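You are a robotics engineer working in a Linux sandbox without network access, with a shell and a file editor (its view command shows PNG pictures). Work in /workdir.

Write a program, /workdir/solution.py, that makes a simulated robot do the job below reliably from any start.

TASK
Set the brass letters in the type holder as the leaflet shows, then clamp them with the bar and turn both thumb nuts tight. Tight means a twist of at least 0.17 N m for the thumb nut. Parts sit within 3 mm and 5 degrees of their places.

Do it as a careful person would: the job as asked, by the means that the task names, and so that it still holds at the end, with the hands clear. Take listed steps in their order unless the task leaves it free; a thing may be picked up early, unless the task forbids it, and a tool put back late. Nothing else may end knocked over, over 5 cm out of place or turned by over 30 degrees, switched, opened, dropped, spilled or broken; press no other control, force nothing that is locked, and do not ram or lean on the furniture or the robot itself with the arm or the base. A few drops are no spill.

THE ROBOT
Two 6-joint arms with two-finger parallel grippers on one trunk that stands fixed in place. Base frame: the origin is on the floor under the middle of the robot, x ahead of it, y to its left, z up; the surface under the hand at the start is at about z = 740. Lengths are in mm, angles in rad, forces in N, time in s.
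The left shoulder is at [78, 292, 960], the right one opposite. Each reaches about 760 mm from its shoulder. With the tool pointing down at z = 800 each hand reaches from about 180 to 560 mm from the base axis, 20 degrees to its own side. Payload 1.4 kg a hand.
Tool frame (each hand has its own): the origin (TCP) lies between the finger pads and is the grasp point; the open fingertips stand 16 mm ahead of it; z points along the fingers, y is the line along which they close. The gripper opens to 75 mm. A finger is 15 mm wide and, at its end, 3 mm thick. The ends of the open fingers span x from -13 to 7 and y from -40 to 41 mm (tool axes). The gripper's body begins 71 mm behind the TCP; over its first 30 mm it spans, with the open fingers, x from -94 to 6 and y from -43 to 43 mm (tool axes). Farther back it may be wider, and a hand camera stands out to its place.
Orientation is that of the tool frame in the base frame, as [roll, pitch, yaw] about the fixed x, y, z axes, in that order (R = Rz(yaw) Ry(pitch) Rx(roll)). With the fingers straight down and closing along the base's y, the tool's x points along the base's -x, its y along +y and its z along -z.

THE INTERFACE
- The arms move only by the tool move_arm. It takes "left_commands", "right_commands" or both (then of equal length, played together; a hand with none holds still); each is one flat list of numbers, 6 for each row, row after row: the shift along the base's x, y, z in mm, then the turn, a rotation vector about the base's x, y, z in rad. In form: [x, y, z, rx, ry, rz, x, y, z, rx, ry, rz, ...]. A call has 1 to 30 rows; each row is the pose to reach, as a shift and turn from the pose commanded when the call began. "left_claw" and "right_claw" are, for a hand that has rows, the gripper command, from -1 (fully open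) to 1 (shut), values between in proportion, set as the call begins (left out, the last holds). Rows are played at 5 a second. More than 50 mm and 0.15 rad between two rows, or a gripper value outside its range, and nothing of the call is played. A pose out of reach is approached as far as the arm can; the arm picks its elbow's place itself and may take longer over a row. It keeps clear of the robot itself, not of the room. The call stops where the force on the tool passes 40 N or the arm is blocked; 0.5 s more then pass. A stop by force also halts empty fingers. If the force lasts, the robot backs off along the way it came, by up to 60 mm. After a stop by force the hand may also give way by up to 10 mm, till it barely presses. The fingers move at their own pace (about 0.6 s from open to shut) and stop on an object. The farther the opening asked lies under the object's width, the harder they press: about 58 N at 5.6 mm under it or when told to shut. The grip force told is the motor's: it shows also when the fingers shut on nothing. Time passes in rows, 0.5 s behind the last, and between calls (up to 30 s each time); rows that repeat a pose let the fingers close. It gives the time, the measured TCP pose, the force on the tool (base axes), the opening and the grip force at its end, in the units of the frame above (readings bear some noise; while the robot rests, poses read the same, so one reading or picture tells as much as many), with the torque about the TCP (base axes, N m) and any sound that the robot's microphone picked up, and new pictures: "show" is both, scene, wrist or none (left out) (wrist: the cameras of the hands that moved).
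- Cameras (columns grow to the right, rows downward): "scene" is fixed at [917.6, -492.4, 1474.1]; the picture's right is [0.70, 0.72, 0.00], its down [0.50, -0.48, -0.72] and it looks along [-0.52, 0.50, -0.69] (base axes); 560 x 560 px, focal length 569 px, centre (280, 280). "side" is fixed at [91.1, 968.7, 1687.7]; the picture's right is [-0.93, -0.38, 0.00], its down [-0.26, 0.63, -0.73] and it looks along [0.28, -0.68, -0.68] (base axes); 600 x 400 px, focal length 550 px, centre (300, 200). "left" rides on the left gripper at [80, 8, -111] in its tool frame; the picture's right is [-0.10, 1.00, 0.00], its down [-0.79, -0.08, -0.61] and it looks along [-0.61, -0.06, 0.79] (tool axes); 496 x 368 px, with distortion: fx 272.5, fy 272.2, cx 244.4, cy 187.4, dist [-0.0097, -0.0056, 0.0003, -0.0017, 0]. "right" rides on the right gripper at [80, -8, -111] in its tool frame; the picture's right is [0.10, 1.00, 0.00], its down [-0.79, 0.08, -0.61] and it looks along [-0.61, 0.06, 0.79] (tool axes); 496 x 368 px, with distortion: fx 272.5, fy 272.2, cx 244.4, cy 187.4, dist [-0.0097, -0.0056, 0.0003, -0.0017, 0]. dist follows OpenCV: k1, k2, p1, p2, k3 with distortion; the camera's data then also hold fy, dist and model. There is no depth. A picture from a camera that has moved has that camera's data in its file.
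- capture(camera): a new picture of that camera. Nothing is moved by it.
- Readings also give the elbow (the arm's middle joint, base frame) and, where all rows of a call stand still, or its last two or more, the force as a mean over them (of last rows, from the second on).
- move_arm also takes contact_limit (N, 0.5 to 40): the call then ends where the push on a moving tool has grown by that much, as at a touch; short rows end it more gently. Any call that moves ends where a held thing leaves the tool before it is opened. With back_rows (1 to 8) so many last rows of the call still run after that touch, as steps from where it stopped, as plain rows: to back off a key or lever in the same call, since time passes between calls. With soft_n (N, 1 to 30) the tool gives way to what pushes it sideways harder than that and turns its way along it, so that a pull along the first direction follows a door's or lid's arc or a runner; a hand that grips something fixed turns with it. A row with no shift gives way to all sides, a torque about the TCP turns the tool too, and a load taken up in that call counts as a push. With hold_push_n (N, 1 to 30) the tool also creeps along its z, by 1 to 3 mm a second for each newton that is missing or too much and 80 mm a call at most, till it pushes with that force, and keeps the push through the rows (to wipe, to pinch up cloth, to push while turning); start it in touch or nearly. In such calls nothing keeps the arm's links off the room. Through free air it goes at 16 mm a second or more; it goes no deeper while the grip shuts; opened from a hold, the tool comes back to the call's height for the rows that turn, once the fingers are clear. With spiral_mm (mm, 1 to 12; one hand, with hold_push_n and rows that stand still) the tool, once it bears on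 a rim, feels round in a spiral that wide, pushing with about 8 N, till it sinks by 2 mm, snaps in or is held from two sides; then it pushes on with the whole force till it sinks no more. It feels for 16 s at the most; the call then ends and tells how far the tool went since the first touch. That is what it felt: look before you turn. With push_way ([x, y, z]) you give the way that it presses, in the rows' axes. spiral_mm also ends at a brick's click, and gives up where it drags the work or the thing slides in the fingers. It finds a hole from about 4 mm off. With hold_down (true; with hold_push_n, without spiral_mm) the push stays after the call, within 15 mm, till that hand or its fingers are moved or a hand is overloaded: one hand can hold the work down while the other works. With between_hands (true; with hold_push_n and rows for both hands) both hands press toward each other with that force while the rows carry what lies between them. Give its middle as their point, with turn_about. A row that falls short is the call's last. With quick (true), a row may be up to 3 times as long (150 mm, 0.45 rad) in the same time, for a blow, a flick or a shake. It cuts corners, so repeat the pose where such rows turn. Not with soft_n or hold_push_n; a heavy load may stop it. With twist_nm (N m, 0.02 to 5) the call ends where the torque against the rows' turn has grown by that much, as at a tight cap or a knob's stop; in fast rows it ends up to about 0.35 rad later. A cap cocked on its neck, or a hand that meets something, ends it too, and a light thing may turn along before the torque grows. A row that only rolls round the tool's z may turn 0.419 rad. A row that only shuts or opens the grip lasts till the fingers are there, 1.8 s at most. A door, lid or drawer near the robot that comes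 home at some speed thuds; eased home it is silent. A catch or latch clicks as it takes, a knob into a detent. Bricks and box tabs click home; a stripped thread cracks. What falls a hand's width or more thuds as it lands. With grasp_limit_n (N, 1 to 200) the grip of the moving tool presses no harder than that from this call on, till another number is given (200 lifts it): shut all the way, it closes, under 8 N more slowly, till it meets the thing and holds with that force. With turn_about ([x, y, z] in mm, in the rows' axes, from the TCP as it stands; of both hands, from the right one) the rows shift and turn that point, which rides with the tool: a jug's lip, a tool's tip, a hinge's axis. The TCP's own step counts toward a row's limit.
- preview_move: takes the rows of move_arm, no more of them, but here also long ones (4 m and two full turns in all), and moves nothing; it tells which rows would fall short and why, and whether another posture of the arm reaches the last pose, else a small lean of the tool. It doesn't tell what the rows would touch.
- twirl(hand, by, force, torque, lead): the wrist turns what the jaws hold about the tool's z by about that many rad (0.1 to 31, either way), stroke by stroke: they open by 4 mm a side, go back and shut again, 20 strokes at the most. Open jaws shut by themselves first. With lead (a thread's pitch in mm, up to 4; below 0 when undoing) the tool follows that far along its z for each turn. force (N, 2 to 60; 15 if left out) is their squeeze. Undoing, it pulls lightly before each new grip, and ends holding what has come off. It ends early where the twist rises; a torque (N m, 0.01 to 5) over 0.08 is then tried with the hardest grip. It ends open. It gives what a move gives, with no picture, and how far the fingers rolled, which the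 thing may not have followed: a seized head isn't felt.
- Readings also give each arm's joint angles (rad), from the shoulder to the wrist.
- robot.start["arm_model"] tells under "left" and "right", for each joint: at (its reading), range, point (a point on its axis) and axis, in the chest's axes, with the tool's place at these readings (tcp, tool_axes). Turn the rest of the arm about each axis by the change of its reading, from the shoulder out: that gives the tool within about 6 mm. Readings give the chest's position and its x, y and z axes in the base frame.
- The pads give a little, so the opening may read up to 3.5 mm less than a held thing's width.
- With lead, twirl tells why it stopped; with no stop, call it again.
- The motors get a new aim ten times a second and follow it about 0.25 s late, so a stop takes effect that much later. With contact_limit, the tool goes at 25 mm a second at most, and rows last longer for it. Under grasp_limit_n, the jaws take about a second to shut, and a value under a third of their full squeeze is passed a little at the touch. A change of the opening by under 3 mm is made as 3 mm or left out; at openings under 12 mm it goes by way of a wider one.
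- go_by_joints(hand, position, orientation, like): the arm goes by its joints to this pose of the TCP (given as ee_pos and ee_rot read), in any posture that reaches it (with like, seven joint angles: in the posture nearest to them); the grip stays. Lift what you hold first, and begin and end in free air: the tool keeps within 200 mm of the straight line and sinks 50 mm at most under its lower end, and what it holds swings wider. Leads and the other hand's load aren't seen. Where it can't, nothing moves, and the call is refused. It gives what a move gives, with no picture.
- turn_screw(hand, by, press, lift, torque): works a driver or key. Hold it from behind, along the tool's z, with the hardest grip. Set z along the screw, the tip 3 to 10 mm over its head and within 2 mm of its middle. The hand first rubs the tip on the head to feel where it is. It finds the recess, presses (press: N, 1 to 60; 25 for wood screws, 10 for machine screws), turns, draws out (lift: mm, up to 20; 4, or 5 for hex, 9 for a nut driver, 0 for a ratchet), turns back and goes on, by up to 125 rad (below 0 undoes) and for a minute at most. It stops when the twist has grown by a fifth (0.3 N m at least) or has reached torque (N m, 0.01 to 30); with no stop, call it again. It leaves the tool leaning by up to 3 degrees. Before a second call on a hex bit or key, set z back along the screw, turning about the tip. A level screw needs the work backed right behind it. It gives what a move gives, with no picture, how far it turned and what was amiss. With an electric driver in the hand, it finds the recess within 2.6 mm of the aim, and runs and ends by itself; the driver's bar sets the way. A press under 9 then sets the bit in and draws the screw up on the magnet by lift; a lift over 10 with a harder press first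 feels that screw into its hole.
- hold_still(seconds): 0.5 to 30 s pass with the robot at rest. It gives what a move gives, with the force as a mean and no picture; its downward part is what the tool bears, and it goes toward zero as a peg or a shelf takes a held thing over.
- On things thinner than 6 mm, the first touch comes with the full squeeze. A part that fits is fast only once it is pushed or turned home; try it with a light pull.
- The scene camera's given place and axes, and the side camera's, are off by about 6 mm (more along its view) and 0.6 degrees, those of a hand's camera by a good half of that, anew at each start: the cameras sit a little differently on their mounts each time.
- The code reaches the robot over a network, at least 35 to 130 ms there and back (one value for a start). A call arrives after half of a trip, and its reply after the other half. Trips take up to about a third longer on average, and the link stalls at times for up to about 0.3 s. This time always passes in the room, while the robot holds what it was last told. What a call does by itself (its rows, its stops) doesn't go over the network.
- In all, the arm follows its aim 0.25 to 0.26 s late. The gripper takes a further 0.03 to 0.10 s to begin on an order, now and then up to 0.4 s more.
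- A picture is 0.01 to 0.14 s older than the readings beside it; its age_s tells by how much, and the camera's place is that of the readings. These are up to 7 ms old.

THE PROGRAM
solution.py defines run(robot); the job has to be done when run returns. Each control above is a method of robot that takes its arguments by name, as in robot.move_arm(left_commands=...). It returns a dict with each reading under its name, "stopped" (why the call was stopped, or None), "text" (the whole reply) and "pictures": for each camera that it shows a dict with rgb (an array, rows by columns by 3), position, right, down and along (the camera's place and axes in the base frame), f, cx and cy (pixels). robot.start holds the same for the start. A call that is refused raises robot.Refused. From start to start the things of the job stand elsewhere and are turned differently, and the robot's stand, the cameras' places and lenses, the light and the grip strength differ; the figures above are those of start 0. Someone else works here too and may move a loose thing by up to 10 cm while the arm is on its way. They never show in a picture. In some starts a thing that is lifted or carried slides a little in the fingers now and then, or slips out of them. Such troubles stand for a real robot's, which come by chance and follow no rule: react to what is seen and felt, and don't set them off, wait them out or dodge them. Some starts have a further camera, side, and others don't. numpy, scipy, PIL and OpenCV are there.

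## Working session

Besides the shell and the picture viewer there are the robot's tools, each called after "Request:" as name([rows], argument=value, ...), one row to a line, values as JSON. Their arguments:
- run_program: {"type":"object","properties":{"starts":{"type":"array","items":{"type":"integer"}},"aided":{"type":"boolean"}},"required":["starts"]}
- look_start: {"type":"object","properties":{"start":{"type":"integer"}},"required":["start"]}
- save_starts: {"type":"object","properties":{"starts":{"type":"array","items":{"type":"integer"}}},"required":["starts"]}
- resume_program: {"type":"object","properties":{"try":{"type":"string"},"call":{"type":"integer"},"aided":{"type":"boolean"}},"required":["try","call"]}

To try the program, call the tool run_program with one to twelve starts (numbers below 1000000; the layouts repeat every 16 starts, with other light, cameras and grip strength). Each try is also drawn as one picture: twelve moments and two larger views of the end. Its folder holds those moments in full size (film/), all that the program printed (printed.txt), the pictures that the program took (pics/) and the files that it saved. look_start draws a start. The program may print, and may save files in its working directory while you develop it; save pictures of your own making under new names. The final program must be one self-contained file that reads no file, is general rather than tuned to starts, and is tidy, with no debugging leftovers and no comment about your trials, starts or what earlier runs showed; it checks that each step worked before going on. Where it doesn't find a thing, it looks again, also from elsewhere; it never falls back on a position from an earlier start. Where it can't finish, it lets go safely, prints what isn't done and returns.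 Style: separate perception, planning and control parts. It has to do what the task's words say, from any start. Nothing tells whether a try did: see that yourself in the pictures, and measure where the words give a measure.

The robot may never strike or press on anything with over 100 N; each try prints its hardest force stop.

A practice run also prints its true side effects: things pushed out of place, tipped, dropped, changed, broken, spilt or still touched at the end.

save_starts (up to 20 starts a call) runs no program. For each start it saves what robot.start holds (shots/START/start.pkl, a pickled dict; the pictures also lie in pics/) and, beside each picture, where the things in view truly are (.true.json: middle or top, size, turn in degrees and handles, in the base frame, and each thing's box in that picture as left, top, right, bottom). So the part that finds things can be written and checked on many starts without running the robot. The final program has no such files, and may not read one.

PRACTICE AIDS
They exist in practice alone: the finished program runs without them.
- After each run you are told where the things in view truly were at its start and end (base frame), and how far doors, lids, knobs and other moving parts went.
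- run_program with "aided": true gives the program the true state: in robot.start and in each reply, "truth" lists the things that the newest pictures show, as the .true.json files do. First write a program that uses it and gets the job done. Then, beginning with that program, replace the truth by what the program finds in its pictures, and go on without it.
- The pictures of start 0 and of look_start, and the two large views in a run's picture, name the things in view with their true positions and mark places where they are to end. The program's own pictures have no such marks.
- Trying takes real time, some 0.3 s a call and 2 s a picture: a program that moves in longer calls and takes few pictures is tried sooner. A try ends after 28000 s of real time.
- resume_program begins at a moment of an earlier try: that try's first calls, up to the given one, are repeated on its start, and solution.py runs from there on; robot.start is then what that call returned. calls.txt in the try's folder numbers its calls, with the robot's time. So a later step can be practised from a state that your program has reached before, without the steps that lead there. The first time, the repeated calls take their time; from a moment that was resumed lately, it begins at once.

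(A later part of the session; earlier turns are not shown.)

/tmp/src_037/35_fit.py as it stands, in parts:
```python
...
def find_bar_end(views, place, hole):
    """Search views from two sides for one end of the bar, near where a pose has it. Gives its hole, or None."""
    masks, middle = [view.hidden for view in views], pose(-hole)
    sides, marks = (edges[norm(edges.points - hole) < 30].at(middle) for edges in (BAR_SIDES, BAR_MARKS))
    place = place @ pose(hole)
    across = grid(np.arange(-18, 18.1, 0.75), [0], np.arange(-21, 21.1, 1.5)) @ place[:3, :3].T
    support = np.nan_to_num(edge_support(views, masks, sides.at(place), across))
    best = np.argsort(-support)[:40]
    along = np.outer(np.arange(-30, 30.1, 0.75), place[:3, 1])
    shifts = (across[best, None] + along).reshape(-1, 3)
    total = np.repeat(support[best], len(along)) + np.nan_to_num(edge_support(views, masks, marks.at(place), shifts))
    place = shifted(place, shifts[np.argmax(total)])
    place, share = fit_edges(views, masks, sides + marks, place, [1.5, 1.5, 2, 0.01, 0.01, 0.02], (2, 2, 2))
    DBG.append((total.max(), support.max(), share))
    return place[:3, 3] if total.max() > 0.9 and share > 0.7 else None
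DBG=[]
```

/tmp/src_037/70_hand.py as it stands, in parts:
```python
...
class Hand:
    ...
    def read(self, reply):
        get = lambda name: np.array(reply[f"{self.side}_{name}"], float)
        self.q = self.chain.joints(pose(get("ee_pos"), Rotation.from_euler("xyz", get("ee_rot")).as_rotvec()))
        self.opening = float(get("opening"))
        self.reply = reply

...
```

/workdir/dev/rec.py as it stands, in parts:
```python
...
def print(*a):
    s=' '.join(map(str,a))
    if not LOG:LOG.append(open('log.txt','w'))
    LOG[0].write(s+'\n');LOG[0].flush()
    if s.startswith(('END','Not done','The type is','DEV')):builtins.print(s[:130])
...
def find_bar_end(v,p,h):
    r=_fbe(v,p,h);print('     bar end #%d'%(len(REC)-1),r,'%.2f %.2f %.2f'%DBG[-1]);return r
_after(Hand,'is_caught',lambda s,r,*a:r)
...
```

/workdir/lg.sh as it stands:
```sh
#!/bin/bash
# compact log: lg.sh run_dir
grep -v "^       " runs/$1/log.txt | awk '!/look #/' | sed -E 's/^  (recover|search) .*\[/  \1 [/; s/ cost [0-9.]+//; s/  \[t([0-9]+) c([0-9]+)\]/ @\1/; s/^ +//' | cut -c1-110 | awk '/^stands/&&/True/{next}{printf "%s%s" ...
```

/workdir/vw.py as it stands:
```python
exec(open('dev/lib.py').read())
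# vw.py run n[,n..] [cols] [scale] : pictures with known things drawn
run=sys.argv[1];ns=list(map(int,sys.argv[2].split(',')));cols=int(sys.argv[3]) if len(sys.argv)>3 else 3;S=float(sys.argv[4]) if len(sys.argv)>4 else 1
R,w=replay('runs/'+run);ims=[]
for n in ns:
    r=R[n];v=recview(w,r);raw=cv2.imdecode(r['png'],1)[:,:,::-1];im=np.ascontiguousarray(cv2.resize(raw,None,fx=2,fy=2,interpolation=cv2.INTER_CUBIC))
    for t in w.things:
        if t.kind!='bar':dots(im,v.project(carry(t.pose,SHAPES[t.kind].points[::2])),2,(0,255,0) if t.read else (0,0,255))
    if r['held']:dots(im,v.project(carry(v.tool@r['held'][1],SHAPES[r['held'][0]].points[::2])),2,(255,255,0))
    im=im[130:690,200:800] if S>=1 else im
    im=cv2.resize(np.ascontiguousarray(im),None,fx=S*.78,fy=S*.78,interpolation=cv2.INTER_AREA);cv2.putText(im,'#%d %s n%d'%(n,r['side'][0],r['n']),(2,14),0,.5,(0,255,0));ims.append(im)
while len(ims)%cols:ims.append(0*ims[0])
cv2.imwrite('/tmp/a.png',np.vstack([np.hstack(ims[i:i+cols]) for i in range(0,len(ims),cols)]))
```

```bash
cd /workdir && cat > /tmp/ed3.py <<'E'
from dev.ed import *
sub('src/35_fit.py','    DBG.append((total.max(), support.max(), share))\n','')
sub('src/35_fit.py','DBG=[]\n','\n\n')
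sub('dev/rec.py',",r,'%.2f %.2f %.2f'%DBG[-1])",",r)")
E
PYTHONPATH=. python /tmp/ed3.py; tail -c 200 src/35_fit.py | cat -A | tail -5
cat > build.sh <<'E'
#!/bin/bash
# build.sh [experiment.py]  -> solution.py
cd /workdir; python - "$@" <<'P'
import runpy,ast,builtins,glob,sys
text='\n\n\n'.join(open(f).read().strip('\n') for f in sorted(glob.glob('src/[1-9]*.py'))+sys.argv[1:])+'\n'
open('solution.py','w').write(text)
g=runpy.run_path('solution.py');t=ast.parse(text)
stored={n.id for n in ast.walk(t) if isinstance(n,ast.Name) and isinstance(n.ctx,ast.Store)}|{a.arg for a in ast.walk(t) if isinstance(a,ast.arg)}|{n.name for n in ast.walk(t) if isinstance(n,(ast.FunctionDef,ast.ExceptHandler))}
print('built; undefined:',{n.id for n in ast.walk(t) if isinstance(n,ast.Name)}-stored-set(g)-set(dir(builtins)))
P
E
./build.sh; python - <<'E'
import ast,re,collections
s=open('/workdir/solution.py').read();t=ast.parse(s)
words=collections.Counter(re.findall(r'[A-Za-z_]\w*',re.sub(r'""".*?"""|#.*','',s,flags=0)))
defs=[n.name for n in ast.walk(t) if isinstance(n,(ast.FunctionDef,ast.ClassDef))]
defs+=[n.id for n in ast.walk(t) if isinstance(n,ast.Name) and isinstance(n.ctx,ast.Store)]
defs+=[n.attr for n in ast.walk(t) if isinstance(n,ast.Attribute) and isinstance(n.ctx,ast.Store)]
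defs+=[a.asname or a.name for n in ast.walk(t) if isinstance(n,(ast.Import,ast.ImportFrom)) for a in n.names]
print('unused',sorted({d for d in defs if words[d]<2}))
for f in ast.walk(t):
    if isinstance(f,ast.FunctionDef):
        loads={n.id for n in ast.walk(f) if isinstance(n,ast.Name) and isinstance(n.ctx,ast.Load)}
        st={n.id for n in ast.walk(f) if isinstance(n,ast.Name) and isinstance(n.ctx,ast.Store)}|{a.arg for a in f.args.args}
        if st-loads-{'_','self'}:print(f.name,st-loads-{'_','self'})
L=s.split('\n');print(len(L),collections.Counter(min(len(l)//5*5,135) for l in L if len(l)>120))
E
cat src/10_base.py | head -60; cat src/70_hand.py
```

```text
p.argmax(total)])$
    place, share = fit_edges(views, masks, sides + marks, place, [1.5, 1.5, 2, 0.01, 0.01, 0.02], (2, 2, 2))$
    return place[:3, 3] if total.max() > 0.9 and share > 0.7 else None$
$
$
built; undefined: set()
unused ['__add__', '__getitem__', 'map_coordinates']
2958 Counter({120: 15, 125: 10, 130: 1})
"""Sets the brass letters in the type holder, lays the clamp bar and tightens both thumb nuts.

Parts: geometry and knowledge of the kit, perception, planning, control, and the job itself.
Lengths are in mm, angles in rad, forces in N. Poses are 4 x 4 matrices in the base frame.
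"""
from copy import copy
from dataclasses import astuple, dataclass, field, replace
from functools import lru_cache

import cv2
import numpy as np
from scipy.ndimage import map_coordinates
from scipy.spatial.transform import Rotation

# ======================================================================================
# Geometry
# ======================================================================================

DEG = np.pi / 180
X, Y, Z = np.eye(3)


def pose(at=(0, 0, 0), turn=(0, 0, 0)):
    """Pose (or a stack of poses) from a position and a rotation vector."""
    at, turn = np.broadcast_arrays(np.asarray(at, float), np.asarray(turn, float))
    out = np.zeros(at.shape[:-1] + (4, 4))
    out[..., :3, :3] = Rotation.from_rotvec(turn.reshape(-1, 3).copy()).as_matrix().reshape(at.shape + (3,))
    out[..., :3, 3] = at
    out[..., 3, 3] = 1
    return out


def spin(axis, angle):
    return pose(turn=np.multiply.outer(angle, axis))


def inv(a):
    return np.linalg.inv(a)


def carry(a, points):
    """Points of a frame, given in the frame in which its pose is given."""
    points = np.asarray(points, float)
    moved = points @ np.swapaxes(a[..., :3, :3], -1, -2)
    return moved + (a[..., None, :3, 3] if points.ndim > 1 else a[..., :3, 3])


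def nudge(a, step):
    """Shift a pose by step[:3] and turn it about its own origin by step[3:] (outer axes)."""
    step = np.asarray(step, float)
    out = pose(turn=step[..., 3:]) @ a
    out[..., :3, 3] = a[..., :3, 3] + step[..., :3]
    return out


def shifted(a, shift):
    return pose(shift) @ a


def gap(a, b):
# ======================================================================================
# Control: one arm with soft, sticking joints
# ======================================================================================


class Interrupted(Exception):
    """A step did not go as meant; the job looks at things anew."""


class Hand:
    """Moves one arm along joint paths, making up for its friction, and takes its pictures."""

    STIFFNESS = np.array([80.0, 80, 80, 10, 10, 10])  # N m / rad
    SAG = np.array([0, -0.17, -0.18, 0, 0, 0]) * DEG
    SWAY = np.array([1, 1, -1, 1, 1, 1])

    def __init__(self, robot, side, chain, calibration):
        self.robot, self.side, self.chain, self.calibration = robot, side, chain, calibration
        self.read(robot.start)
        self.aim = chain.tool(self.q)  # the pose last commanded, as far as it is known
        self.aim_known = False
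        self.stickiness = np.ones(6)
        self.lash = np.zeros(6)
        self.bias = np.eye(4)  # from the calibrated pose to the one last seen; good nearby only
        self.held, self.hold, self.width = None, np.eye(4), 0.0  # a part, its pose in the tool, its width

    def read(self, reply):
        get = lambda name: np.array(reply[f"{self.side}_{name}"], float)
        self.q = self.chain.joints(pose(get("ee_pos"), Rotation.from_euler("xyz", get("ee_rot")).as_rotvec()))
        self.opening = float(get("opening"))
        self.reply = reply

    @property
    def tool(self):
        return self.bias @ self.calibration.tool(self.side, self.q, self.lash)

    def joints(self, tool):
        return self.calibration.joints(self.side, inv(self.bias) @ tool)

    def can_take(self, tools):
        return bool((self.chain.slack(self.joints(tools)) > 0.025).all())

    def balls(self, opening=None):
        """The hand and what it holds."""
        balls = hand_points(max(self.opening, opening or 0))
        if self.held is None:
            return balls
        points = carry(self.hold, SHAPES[self.held.kind].points[::5])
        return np.vstack([balls, np.c_[points, np.zeros(len(points))]])

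    def friction(self, q):
        """How far each joint trails its command before it moves."""
        usual = np.broadcast_to([0.42, 0.25, 0.85, 0.78, 0.9, 0.7], np.shape(q)).copy()
        usual[..., 1] += 0.112 * abs(self.chain.mechanics(q)[2][..., 1])
        return usual * DEG * self.stickiness

    def lean(self, q, force=(0, 0, 0), torque=(0, 0, 0)):
        """How far the command must lie from q to bear the load and exert this force and torque."""
        load = WEIGHTS.get(self.held.kind, 0.9) if self.held else 0.0
        wrench = np.r_[(np.asarray(force, float) + load * Z) / 1000, torque]
        return self.SAG + wrench @ self.chain.mechanics(q)[1] / self.STIFFNESS

    def _rows(self, tools):
        rows, last = gap(tools, self.aim), 0 * Z
        for row in rows:  # a turn goes on beyond half a circle without a jump
            last = row[3:] = min(row[3:], row[3:] - 2 * np.pi * unit(row[3:]), key=lambda turn: norm(turn - last))
        return [float(value) for value in rows.ravel()]

    def reaches(self, path):
        """Whether the robot would follow this joint path without meeting itself."""
        some = np.linspace(0, len(path) - 1, min(len(path), 30)).round().astype(int)
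        try:
            reply = self.robot.preview_move(**{f"{self.side}_commands": self._rows(self.chain.tool(path[some]))})
        except self.robot.Refused:
            return False
        return "every row is in reach" in reply["text"]

    def play(self, commands, opening=None, **options):
        """Command these joint angles, one a row."""
        commands = np.clip(commands, self.chain.limits[:, 0] + 0.003, self.chain.limits[:, 1] - 0.003)
        tools, last = [], self.aim
        for tool in self.chain.tool(commands):
            step = gap(tool, last)
            count = int(max(norm(step[:3]) / 48, norm(step[3:]) / 0.145)) + 1
            tools += [nudge(last, step * (k + 1) / count) for k in range(count)]
            last = tool
        if opening is not None:
            options[f"{self.side}_claw"] = float(np.clip(1 - 2 * opening / OPEN, -1, 1))
        for part in np.array_split(np.array(tools), (len(tools) + 29) // 30):
            self.read(self.robot.move_arm(**{f"{self.side}_commands": self._rows(part)}, **options))
            self.aim = part[-1]
            trouble = self.reply["stopped"] or next((text for text in ("out of reach", "short") if text in self.reply["text"]), None)
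            if trouble:
                self.forget_aim()
                raise Interrupted(f"the {self.side} arm stopped: {trouble}")

    def glide(self, path, opening=None, force=(0, 0, 0), free=True):
        """Follow a joint path, a point a row, leading each joint by its friction."""
        path = np.asarray(path)
        steps = np.diff(np.vstack([self.q, path]), axis=0)
        ahead = steps + np.vstack([steps[1:], 0 * steps[:1]])
        way = np.clip(ahead / (0.12 * DEG), -1, 1)
        commands = path + self.lean(path[-1], force)
        led = commands + 0.85 * way * self.friction(path)
        self.play([*led, led[-1], led[-1], commands[-1]], opening)
        self.lash = np.where(abs(way[-1]) == 1, way[-1], self.lash)
        if free and self.aim_known and len(path) > 2:
            steady = (abs(way[-3:].sum(0)) == 3) & (abs(steps[-3:].sum(0)) > 1.5 * DEG)
            behind = (path[-1] - self.q) * way[-1] / self.friction(self.q)
            self.stickiness = np.clip(self.stickiness + 0.15 * steady * np.clip(behind, -0.5, 0.5), 0.65, 1.5)

    def shaken(self, q, rows, high=1.55, low=0.7, joints=1.0):
        """Commands that rock the joints about q, ever less, so that friction lets them find it."""
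        swing = np.linspace(high, low, rows) * (-1.0) ** (np.arange(rows) // 2)
        return [*(q + swing[:, None] * self.SWAY * joints * self.friction(q)), q]

    def settle(self, q, rows, high=1.55):
        """Come to rest at q, from nearby. Where the arm ends up tells where it is commanded to."""
        self.play(self.shaken(q + self.lean(q), rows, high))
        self.lash = np.zeros(6)
        error = gap(self.chain.tool(self.q), self.chain.tool(q))
        self.aim = nudge(self.aim, error * (np.interp(norm(error[:3]), (2, 4), (0.25, 0.6)) if self.aim_known else 1.0))

    def forget_aim(self):
        self.aim, self.aim_known = self.chain.tool(self.q + self.SAG), False

    def find_aim(self):
        """Learn, in free air, which pose the arm is commanded to."""
        for last in (False, False, False, True):
            if not self.aim_known:
                q = np.clip(self.q, self.chain.limits[:, 0] + 0.07, self.chain.limits[:, 1] - 0.07)
                self.settle(q, 20)
                self.aim_known = last or abs(self.q - q).max() < 0.6 * DEG

    def line(self, goals, step=12.0):
        """Joint path of straight moves through true tool poses."""
        start, tools = self.tool, []
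        for goal in np.reshape(goals, (-1, 4, 4)):
            whole = gap(goal, start)
            count = int(max(norm(whole[:3]) / step, norm(whole[3:]) * 250 / step)) + 1
            tools.append(nudge(start, np.outer(np.arange(1, count + 1) / count, whole)))
            start = goal
        if not self.can_take(np.concatenate(tools)):
            raise Interrupted(f"the {self.side} arm does not reach that far")
        return self.joints(np.concatenate(tools))

    def go(self, goals, step=12.0, force=(0, 0, 0), free=True):
        self.glide(self.line(goals, step), force=force, free=free)

    def way_up(self, shift):
        """Joint path up by a shift; where the arm is too short for that, it swings back from the shoulder."""
        path = [self.q]
        for q in self.joints(shifted(self.tool, np.outer(np.arange(1, 5) / 4, shift))):
            path.append(q if self.chain.slack(q) > 0.025 else path[-1] - shift[2] / 1800 * np.eye(6)[1])
        return np.array(path[1:])

    def retreat(self):
        """Draw back from the work, and forward as well if the robot's own body is in the way."""
        back = gap(standoff(self.tool), self.tool)[:3]
        ways = [self.way_up(shift) for shift in (back, LIFT * (Z + 0.4 * X), LIFT * (Z + X))]
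        self.glide(next(filter(self.reaches, ways), ways[0]))

    def is_caught(self, load=0 * Z):
        """Pull upward lightly. Tells whether the hand stays where it is."""
        low = self.tool
        self.glide(self.way_up(9 * Z), force=load, free=False)
        return gap(self.tool, low)[2] < 3

    def arrive(self, goal, within):
        """Go to a pose in free air and come to rest close to it."""
        self.go(goal)
        for rows in (8, 14):
            error = gap(goal, self.tool)
            if norm(error[:3]) + 20 * norm(error[3:]) > within:
                self.settle(self.joints(goal), rows)

    def close_in(self, goal):
        """Make up what still lacks to a pose, rocking only gently, for the fingers are round a part."""
        for _ in range(3):
            if norm(gap(goal, self.tool)[:3]) > 2.5:
                self.settle(self.line(goal)[-1], 6, 1.3)

    def press(self, goal, force, rows=8, high=1.3):
        """Bear on what is in the way at a pose, with a force, shaking off the joints' friction."""
        q = self.line(goal)[-1]
        self.play(self.shaken(q + self.lean(q, force), rows, high))

    def twist(self):
        """The torque with which what the hand holds resists a clockwise turn."""
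        return self.reply[f"{self.side}_ft_torque"][2]

    def relax(self):
        """Stop bearing on anything."""
        self.play([self.q + self.lean(self.q)] * 2)

    def grip(self, opening, force=200.0, rows=2):
        """Open or shut the fingers while the arm holds still."""
        self.read(self.robot.move_arm(**{f"{self.side}_commands": [0.0] * 6 * rows, "grasp_limit_n": force,
                                         f"{self.side}_claw": float(np.clip(1 - 2 * opening / OPEN, -1, 1))}))

    def picture(self):
        return self.robot.capture(camera=self.side)["pictures"][self.side]
```

```bash
cd /workdir && sed -i '/import map_coordinates/d' src/10_base.py && ./build.sh; ./lg.sh 037_start40 | grep -n -B3 -A3 "hold of the E" | cut -c1-330 | head -24; echo; ./lg.sh 037_start45 | grep -B2 -A2 "out of reach" | cut -c1-400 | head -14; echo;  ./lg.sh 037_start44 | grep -B2 -A2 "no way\|out of reach" | cut -c1-400 | head -20
```

```text
built; undefined: set()
19-pick T(460,-606,755) right w18 last @776; seat T @790
20-inspect E(658,198,755) @814; inspect E(658,198,755) @827; pick E(658,198,755) left w18 last @832; close_in [14.8 -3.6 23.6] x3 [12.5 -3.  21.1]
21-shut to 0.0
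22:Trying again: the left hand did not get hold of the E.; recover [t849 c498]; pick E(649,120,763) left w18  @862; put [355. -60. 740.] tilt 0 @879
23-pick E!(356,-61,755) right w18 last @893; seat E @917
24-pick L!(494,80,763) left w17  @944; put [335.  -0. 740.] tilt 0 @964
25-pick L!(336,1,755) right w18 last @977; seat L @1000
26-pick I!(479,241,763) left w18 last @1028; seat I @1046
27-stands I False 0.98 [-0.6  1. ] -0.5
28-pick E(658,198,755) left w18 last @1090; shut to 0.0
29:Trying again: the left hand did not get hold of the E.; recover [t1114 c648]; pick E(658,198,755) left w18  @1137; shut to 0.0
30:Trying again: the left hand did not get hold of the E.; recover [t1153 c664]; pick E(658,198,755) left w18  @1162; close_in [1.3 0.1 2.5] x2 [-0.6  0.3 -1.9]
31-shut to 0.0
32:Trying again: the left hand did not get hold of the E.; recover [t1177 c679]; make_room E(658,198,755) @1186
33-inspect T?(676,193,750 t90) @1186; inspect T?(677,195,750 t90) @1193; inspect T?(676,200,750 t90) @1199; make_room T?(677,199,750 t90) @1204
34-pick lump?(677,199,753) left w38 last @1204; close_in [2.6 0.  4.1] x1 [ 0.6  0.3 -1.7]
35-put [355. -60. 740.] tilt 0 @1231

inspect T?(393,258,758 t90) @879; inspect T?(393,260,758 t90) @889; inspect T?(393,258,758 t90) @900; pick T?(393,260,758 t90) left w18 last @912; close_in [-2.6  0.8 -2.2] x1 [ 0.6  1.5 -0.2]
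put [ 255. -100.  740.] tilt 0 @936
inspect T?(259,-105,755) @955; inspect T!(170,-494,755) @971; inspect E!(259,-105,755) @980; inspect R!(402,-521,755) @992; inspect R!(394,-518,755) @1005; pick V(253,60,751 t90) right w31  @1007; Trying again: the right arm stopped: out of reach.; recover [t1028 c581]; pick V(256,60,751 t90) right w31  @1036; close_in [-0.7 -1.7 -2.8] x1 [-0.4 -1.4 -1.6]
shut to 30.3
put [ 340.  -313.9  759. ] tilt 90 @1057
--
pick T!(171,-493,755) right w18 last @1164; seat T @1179
pick E!(260,-105,755) right w18 last @1206; seat E @1221
pick L!(272,162,763) right w18 last @1246; Trying again: the right arm stopped: out of reach.; recover [t1254 c718]; pick L!(273,162,763) left w18 last @1262; seat L @1286
pick I!(288,251,763) left w13  @1308; shut to 12.2
put [255.   0. 740.] tilt 0 @1325

pick I?(354,261,754 t90) left w18 last @1030; put [355. 260. 748.] tilt 0 @1046
inspect I?(358,257,763) @1063; inspect I!(359,257,763) @1076; pick I!(358,258,763) left w18 last @1092; seat I @1103
inspect nut?(364,-33,751 t38) @1134; inspect nut?(364,-33,751 t38) @1147; pick E!(188,252,755) left w18  @1156; Trying again: the left arm stopped: out of reach.; recover [t1170 c662]; pick E!(188,252,755) left w18  @1180; Trying again: the E is not as it was.; recover [t1185 c669]; search [t1191 c672]
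pick E(188,252,755) left w18  @1194; preview: left hand would fall short: row 7, 8 (row 7: the arm would m ... (row 7: the arm would meet the robot
preview: left hand would fall short: row 12, 13 (row 12: the arm woul ... (row 12: the arm would meet the robo
preview: left hand would fall short: row 9, 10, 11 (row 9: the arm wo ... (row 9: the arm would meet the robot
preview: left hand would fall short: row 9, 10, 11 (row 9: the arm wo ... (row 9: the arm would meet the robot
Trying again: the left arm finds no way there.; recover [t1194 c679]; pick E(188,252,755) left w18  @1203; preview: left hand would fall short: row 7, 8 (row 7: the arm would m ... (row 7: the arm would meet the robot
preview: left hand would fall short: row 13, 14 (row 13: the arm woul ... (row 13: the arm would meet the robo
preview: left hand would fall short: row 10, 11, 12 (row 10: the arm  ... (row 10: the arm would meet the robo
preview: left hand would fall short: row 10, 11, 12 (row 10: the arm  ... (row 10: the arm would meet the robo
Trying again: the left arm finds no way there.; recover [t1203 c686]; pick E(188,252,755) left w18  @1212; put [355. 260. 748.] tilt 0 @1225
pick E!(354,260,763) left w18 last @1239; seat E @1252
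inspect L?(364,-15,764 t90) @1276; search [t1278 c735]
```

```bash
cd /workdir && grep -n -A8 "pick E(658,198,755)" runs/037_start40/log.txt | grep -v "^[0-9]*-       " | cut -c1-120 | head -24; grep -n "E(6\|E!(6" runs/037_start40/log.txt | cut -c1-300 | head -5; N=$(grep -A2 "pick E(658,198,755)" runs/037_start40/log.txt | grep -o "look #[0-9]*" | cut -d# -f2 | head -1); python vw.py 037_start40 $((N-1)),$N,$((N+1)) 3 1.0
```

```text
156:  pick E(658,198,755) left w18 cost 2.0 last  [t832 c488]
157-     look #92 l t837 n0 jump [-0.  0.  0.]
158-     close_in [14.8 -3.6 23.6] x3 [12.5 -3.  21.1]
159-     shut to 0.0
160-Trying again: the left hand did not get hold of the E.
161-  recover   [t849 c498]
162-     look #93 l t862 n0 jump [0. 0. 0.]
163-  pick E(649,120,763) left w18 cost 2.7   [t862 c504]
164-     look #94 l t869 n23 jump [-0.4 -0.7  0.3]
--
211:  pick E(658,198,755) left w18 cost 2.3 last  [t1090 c637]
212-     look #113 l t1102 n0 jump [ 0. -0.  0.]
213-     shut to 0.0
214-Trying again: the left hand did not get hold of the E.
215-  recover   [t1114 c648]
216-     look #114 l t1137 n0 jump [-0.  0. -0.]
217:  pick E(658,198,755) left w18 cost 2.7   [t1137 c656]
218-     look #115 l t1144 n23 jump [0.1 0.6 0.3]
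219-     shut to 0.0
220-Trying again: the left hand did not get hold of the E.
221-  recover   [t1153 c664]
222-     look #116 l t1162 n19 jump [-0.1 -0.7 -0.3]
223:  pick E(658,198,755) left w18 cost 3.0   [t1162 c669]
224-     look #117 l t1166 n27 jump [ 0.   0.2 -0.1]
5:L!(494,80,763) E!(505,143,763) F(541,73,763) E(649,120,763) E(658,198,755) T?(544,278,750 t96) O!(436,239,763) P!(409,134,763) I!(478,241,763) A(457,108,763) L(430,48,763) R!(351,66,755) bar(502,-519,759) nut!(463,-478,753) R(534,-368,763) R!(567,-588,755) T(460,-606,755) V!(337,-370,758 t15) nut!
152:  inspect E(658,198,755)  [t814 c480]
154:  inspect E(658,198,755)  [t827 c485]
156:  pick E(658,198,755) left w18 cost 2.0 last  [t832 c488]
163:  pick E(649,120,763) left w18 cost 2.7   [t862 c504]
```

View /tmp/a.png

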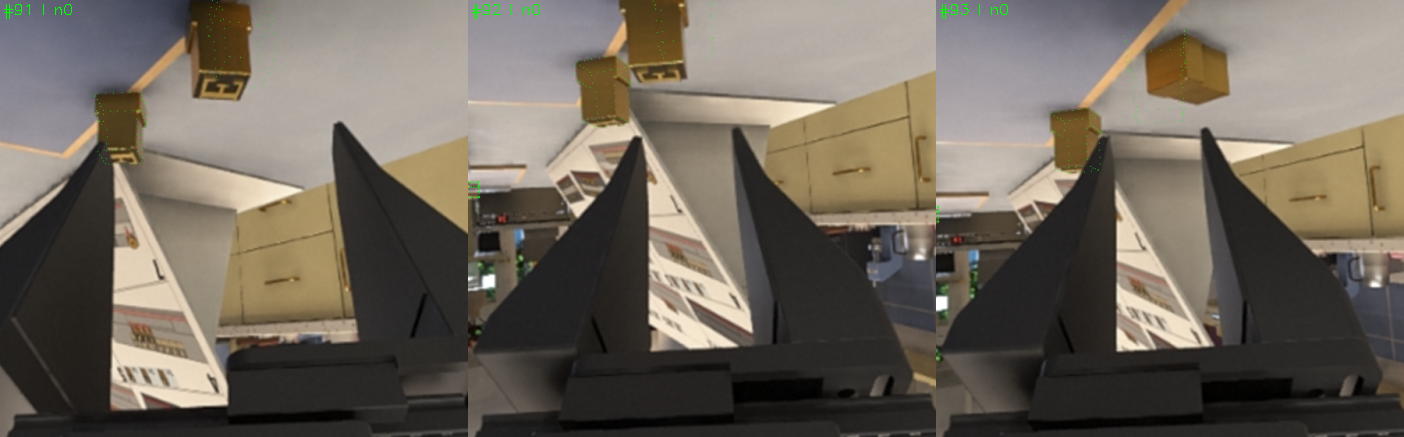

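```bash
cd /workdir && ./build.sh && grep -c "" solution.py && grep -n "open(\|pickle\|DBG\|truth" solution.py; cp solution.py /tmp/final_a.py; cp -r src /tmp/src_039; tail -5 solution.py
```

```text
built; undefined: set()
2956
        print("Not done: " + "; ".join(self.undone()) + "." if self.undone() else "The type is set and clamped.")


def run(robot):
    Job(robot).run()
```

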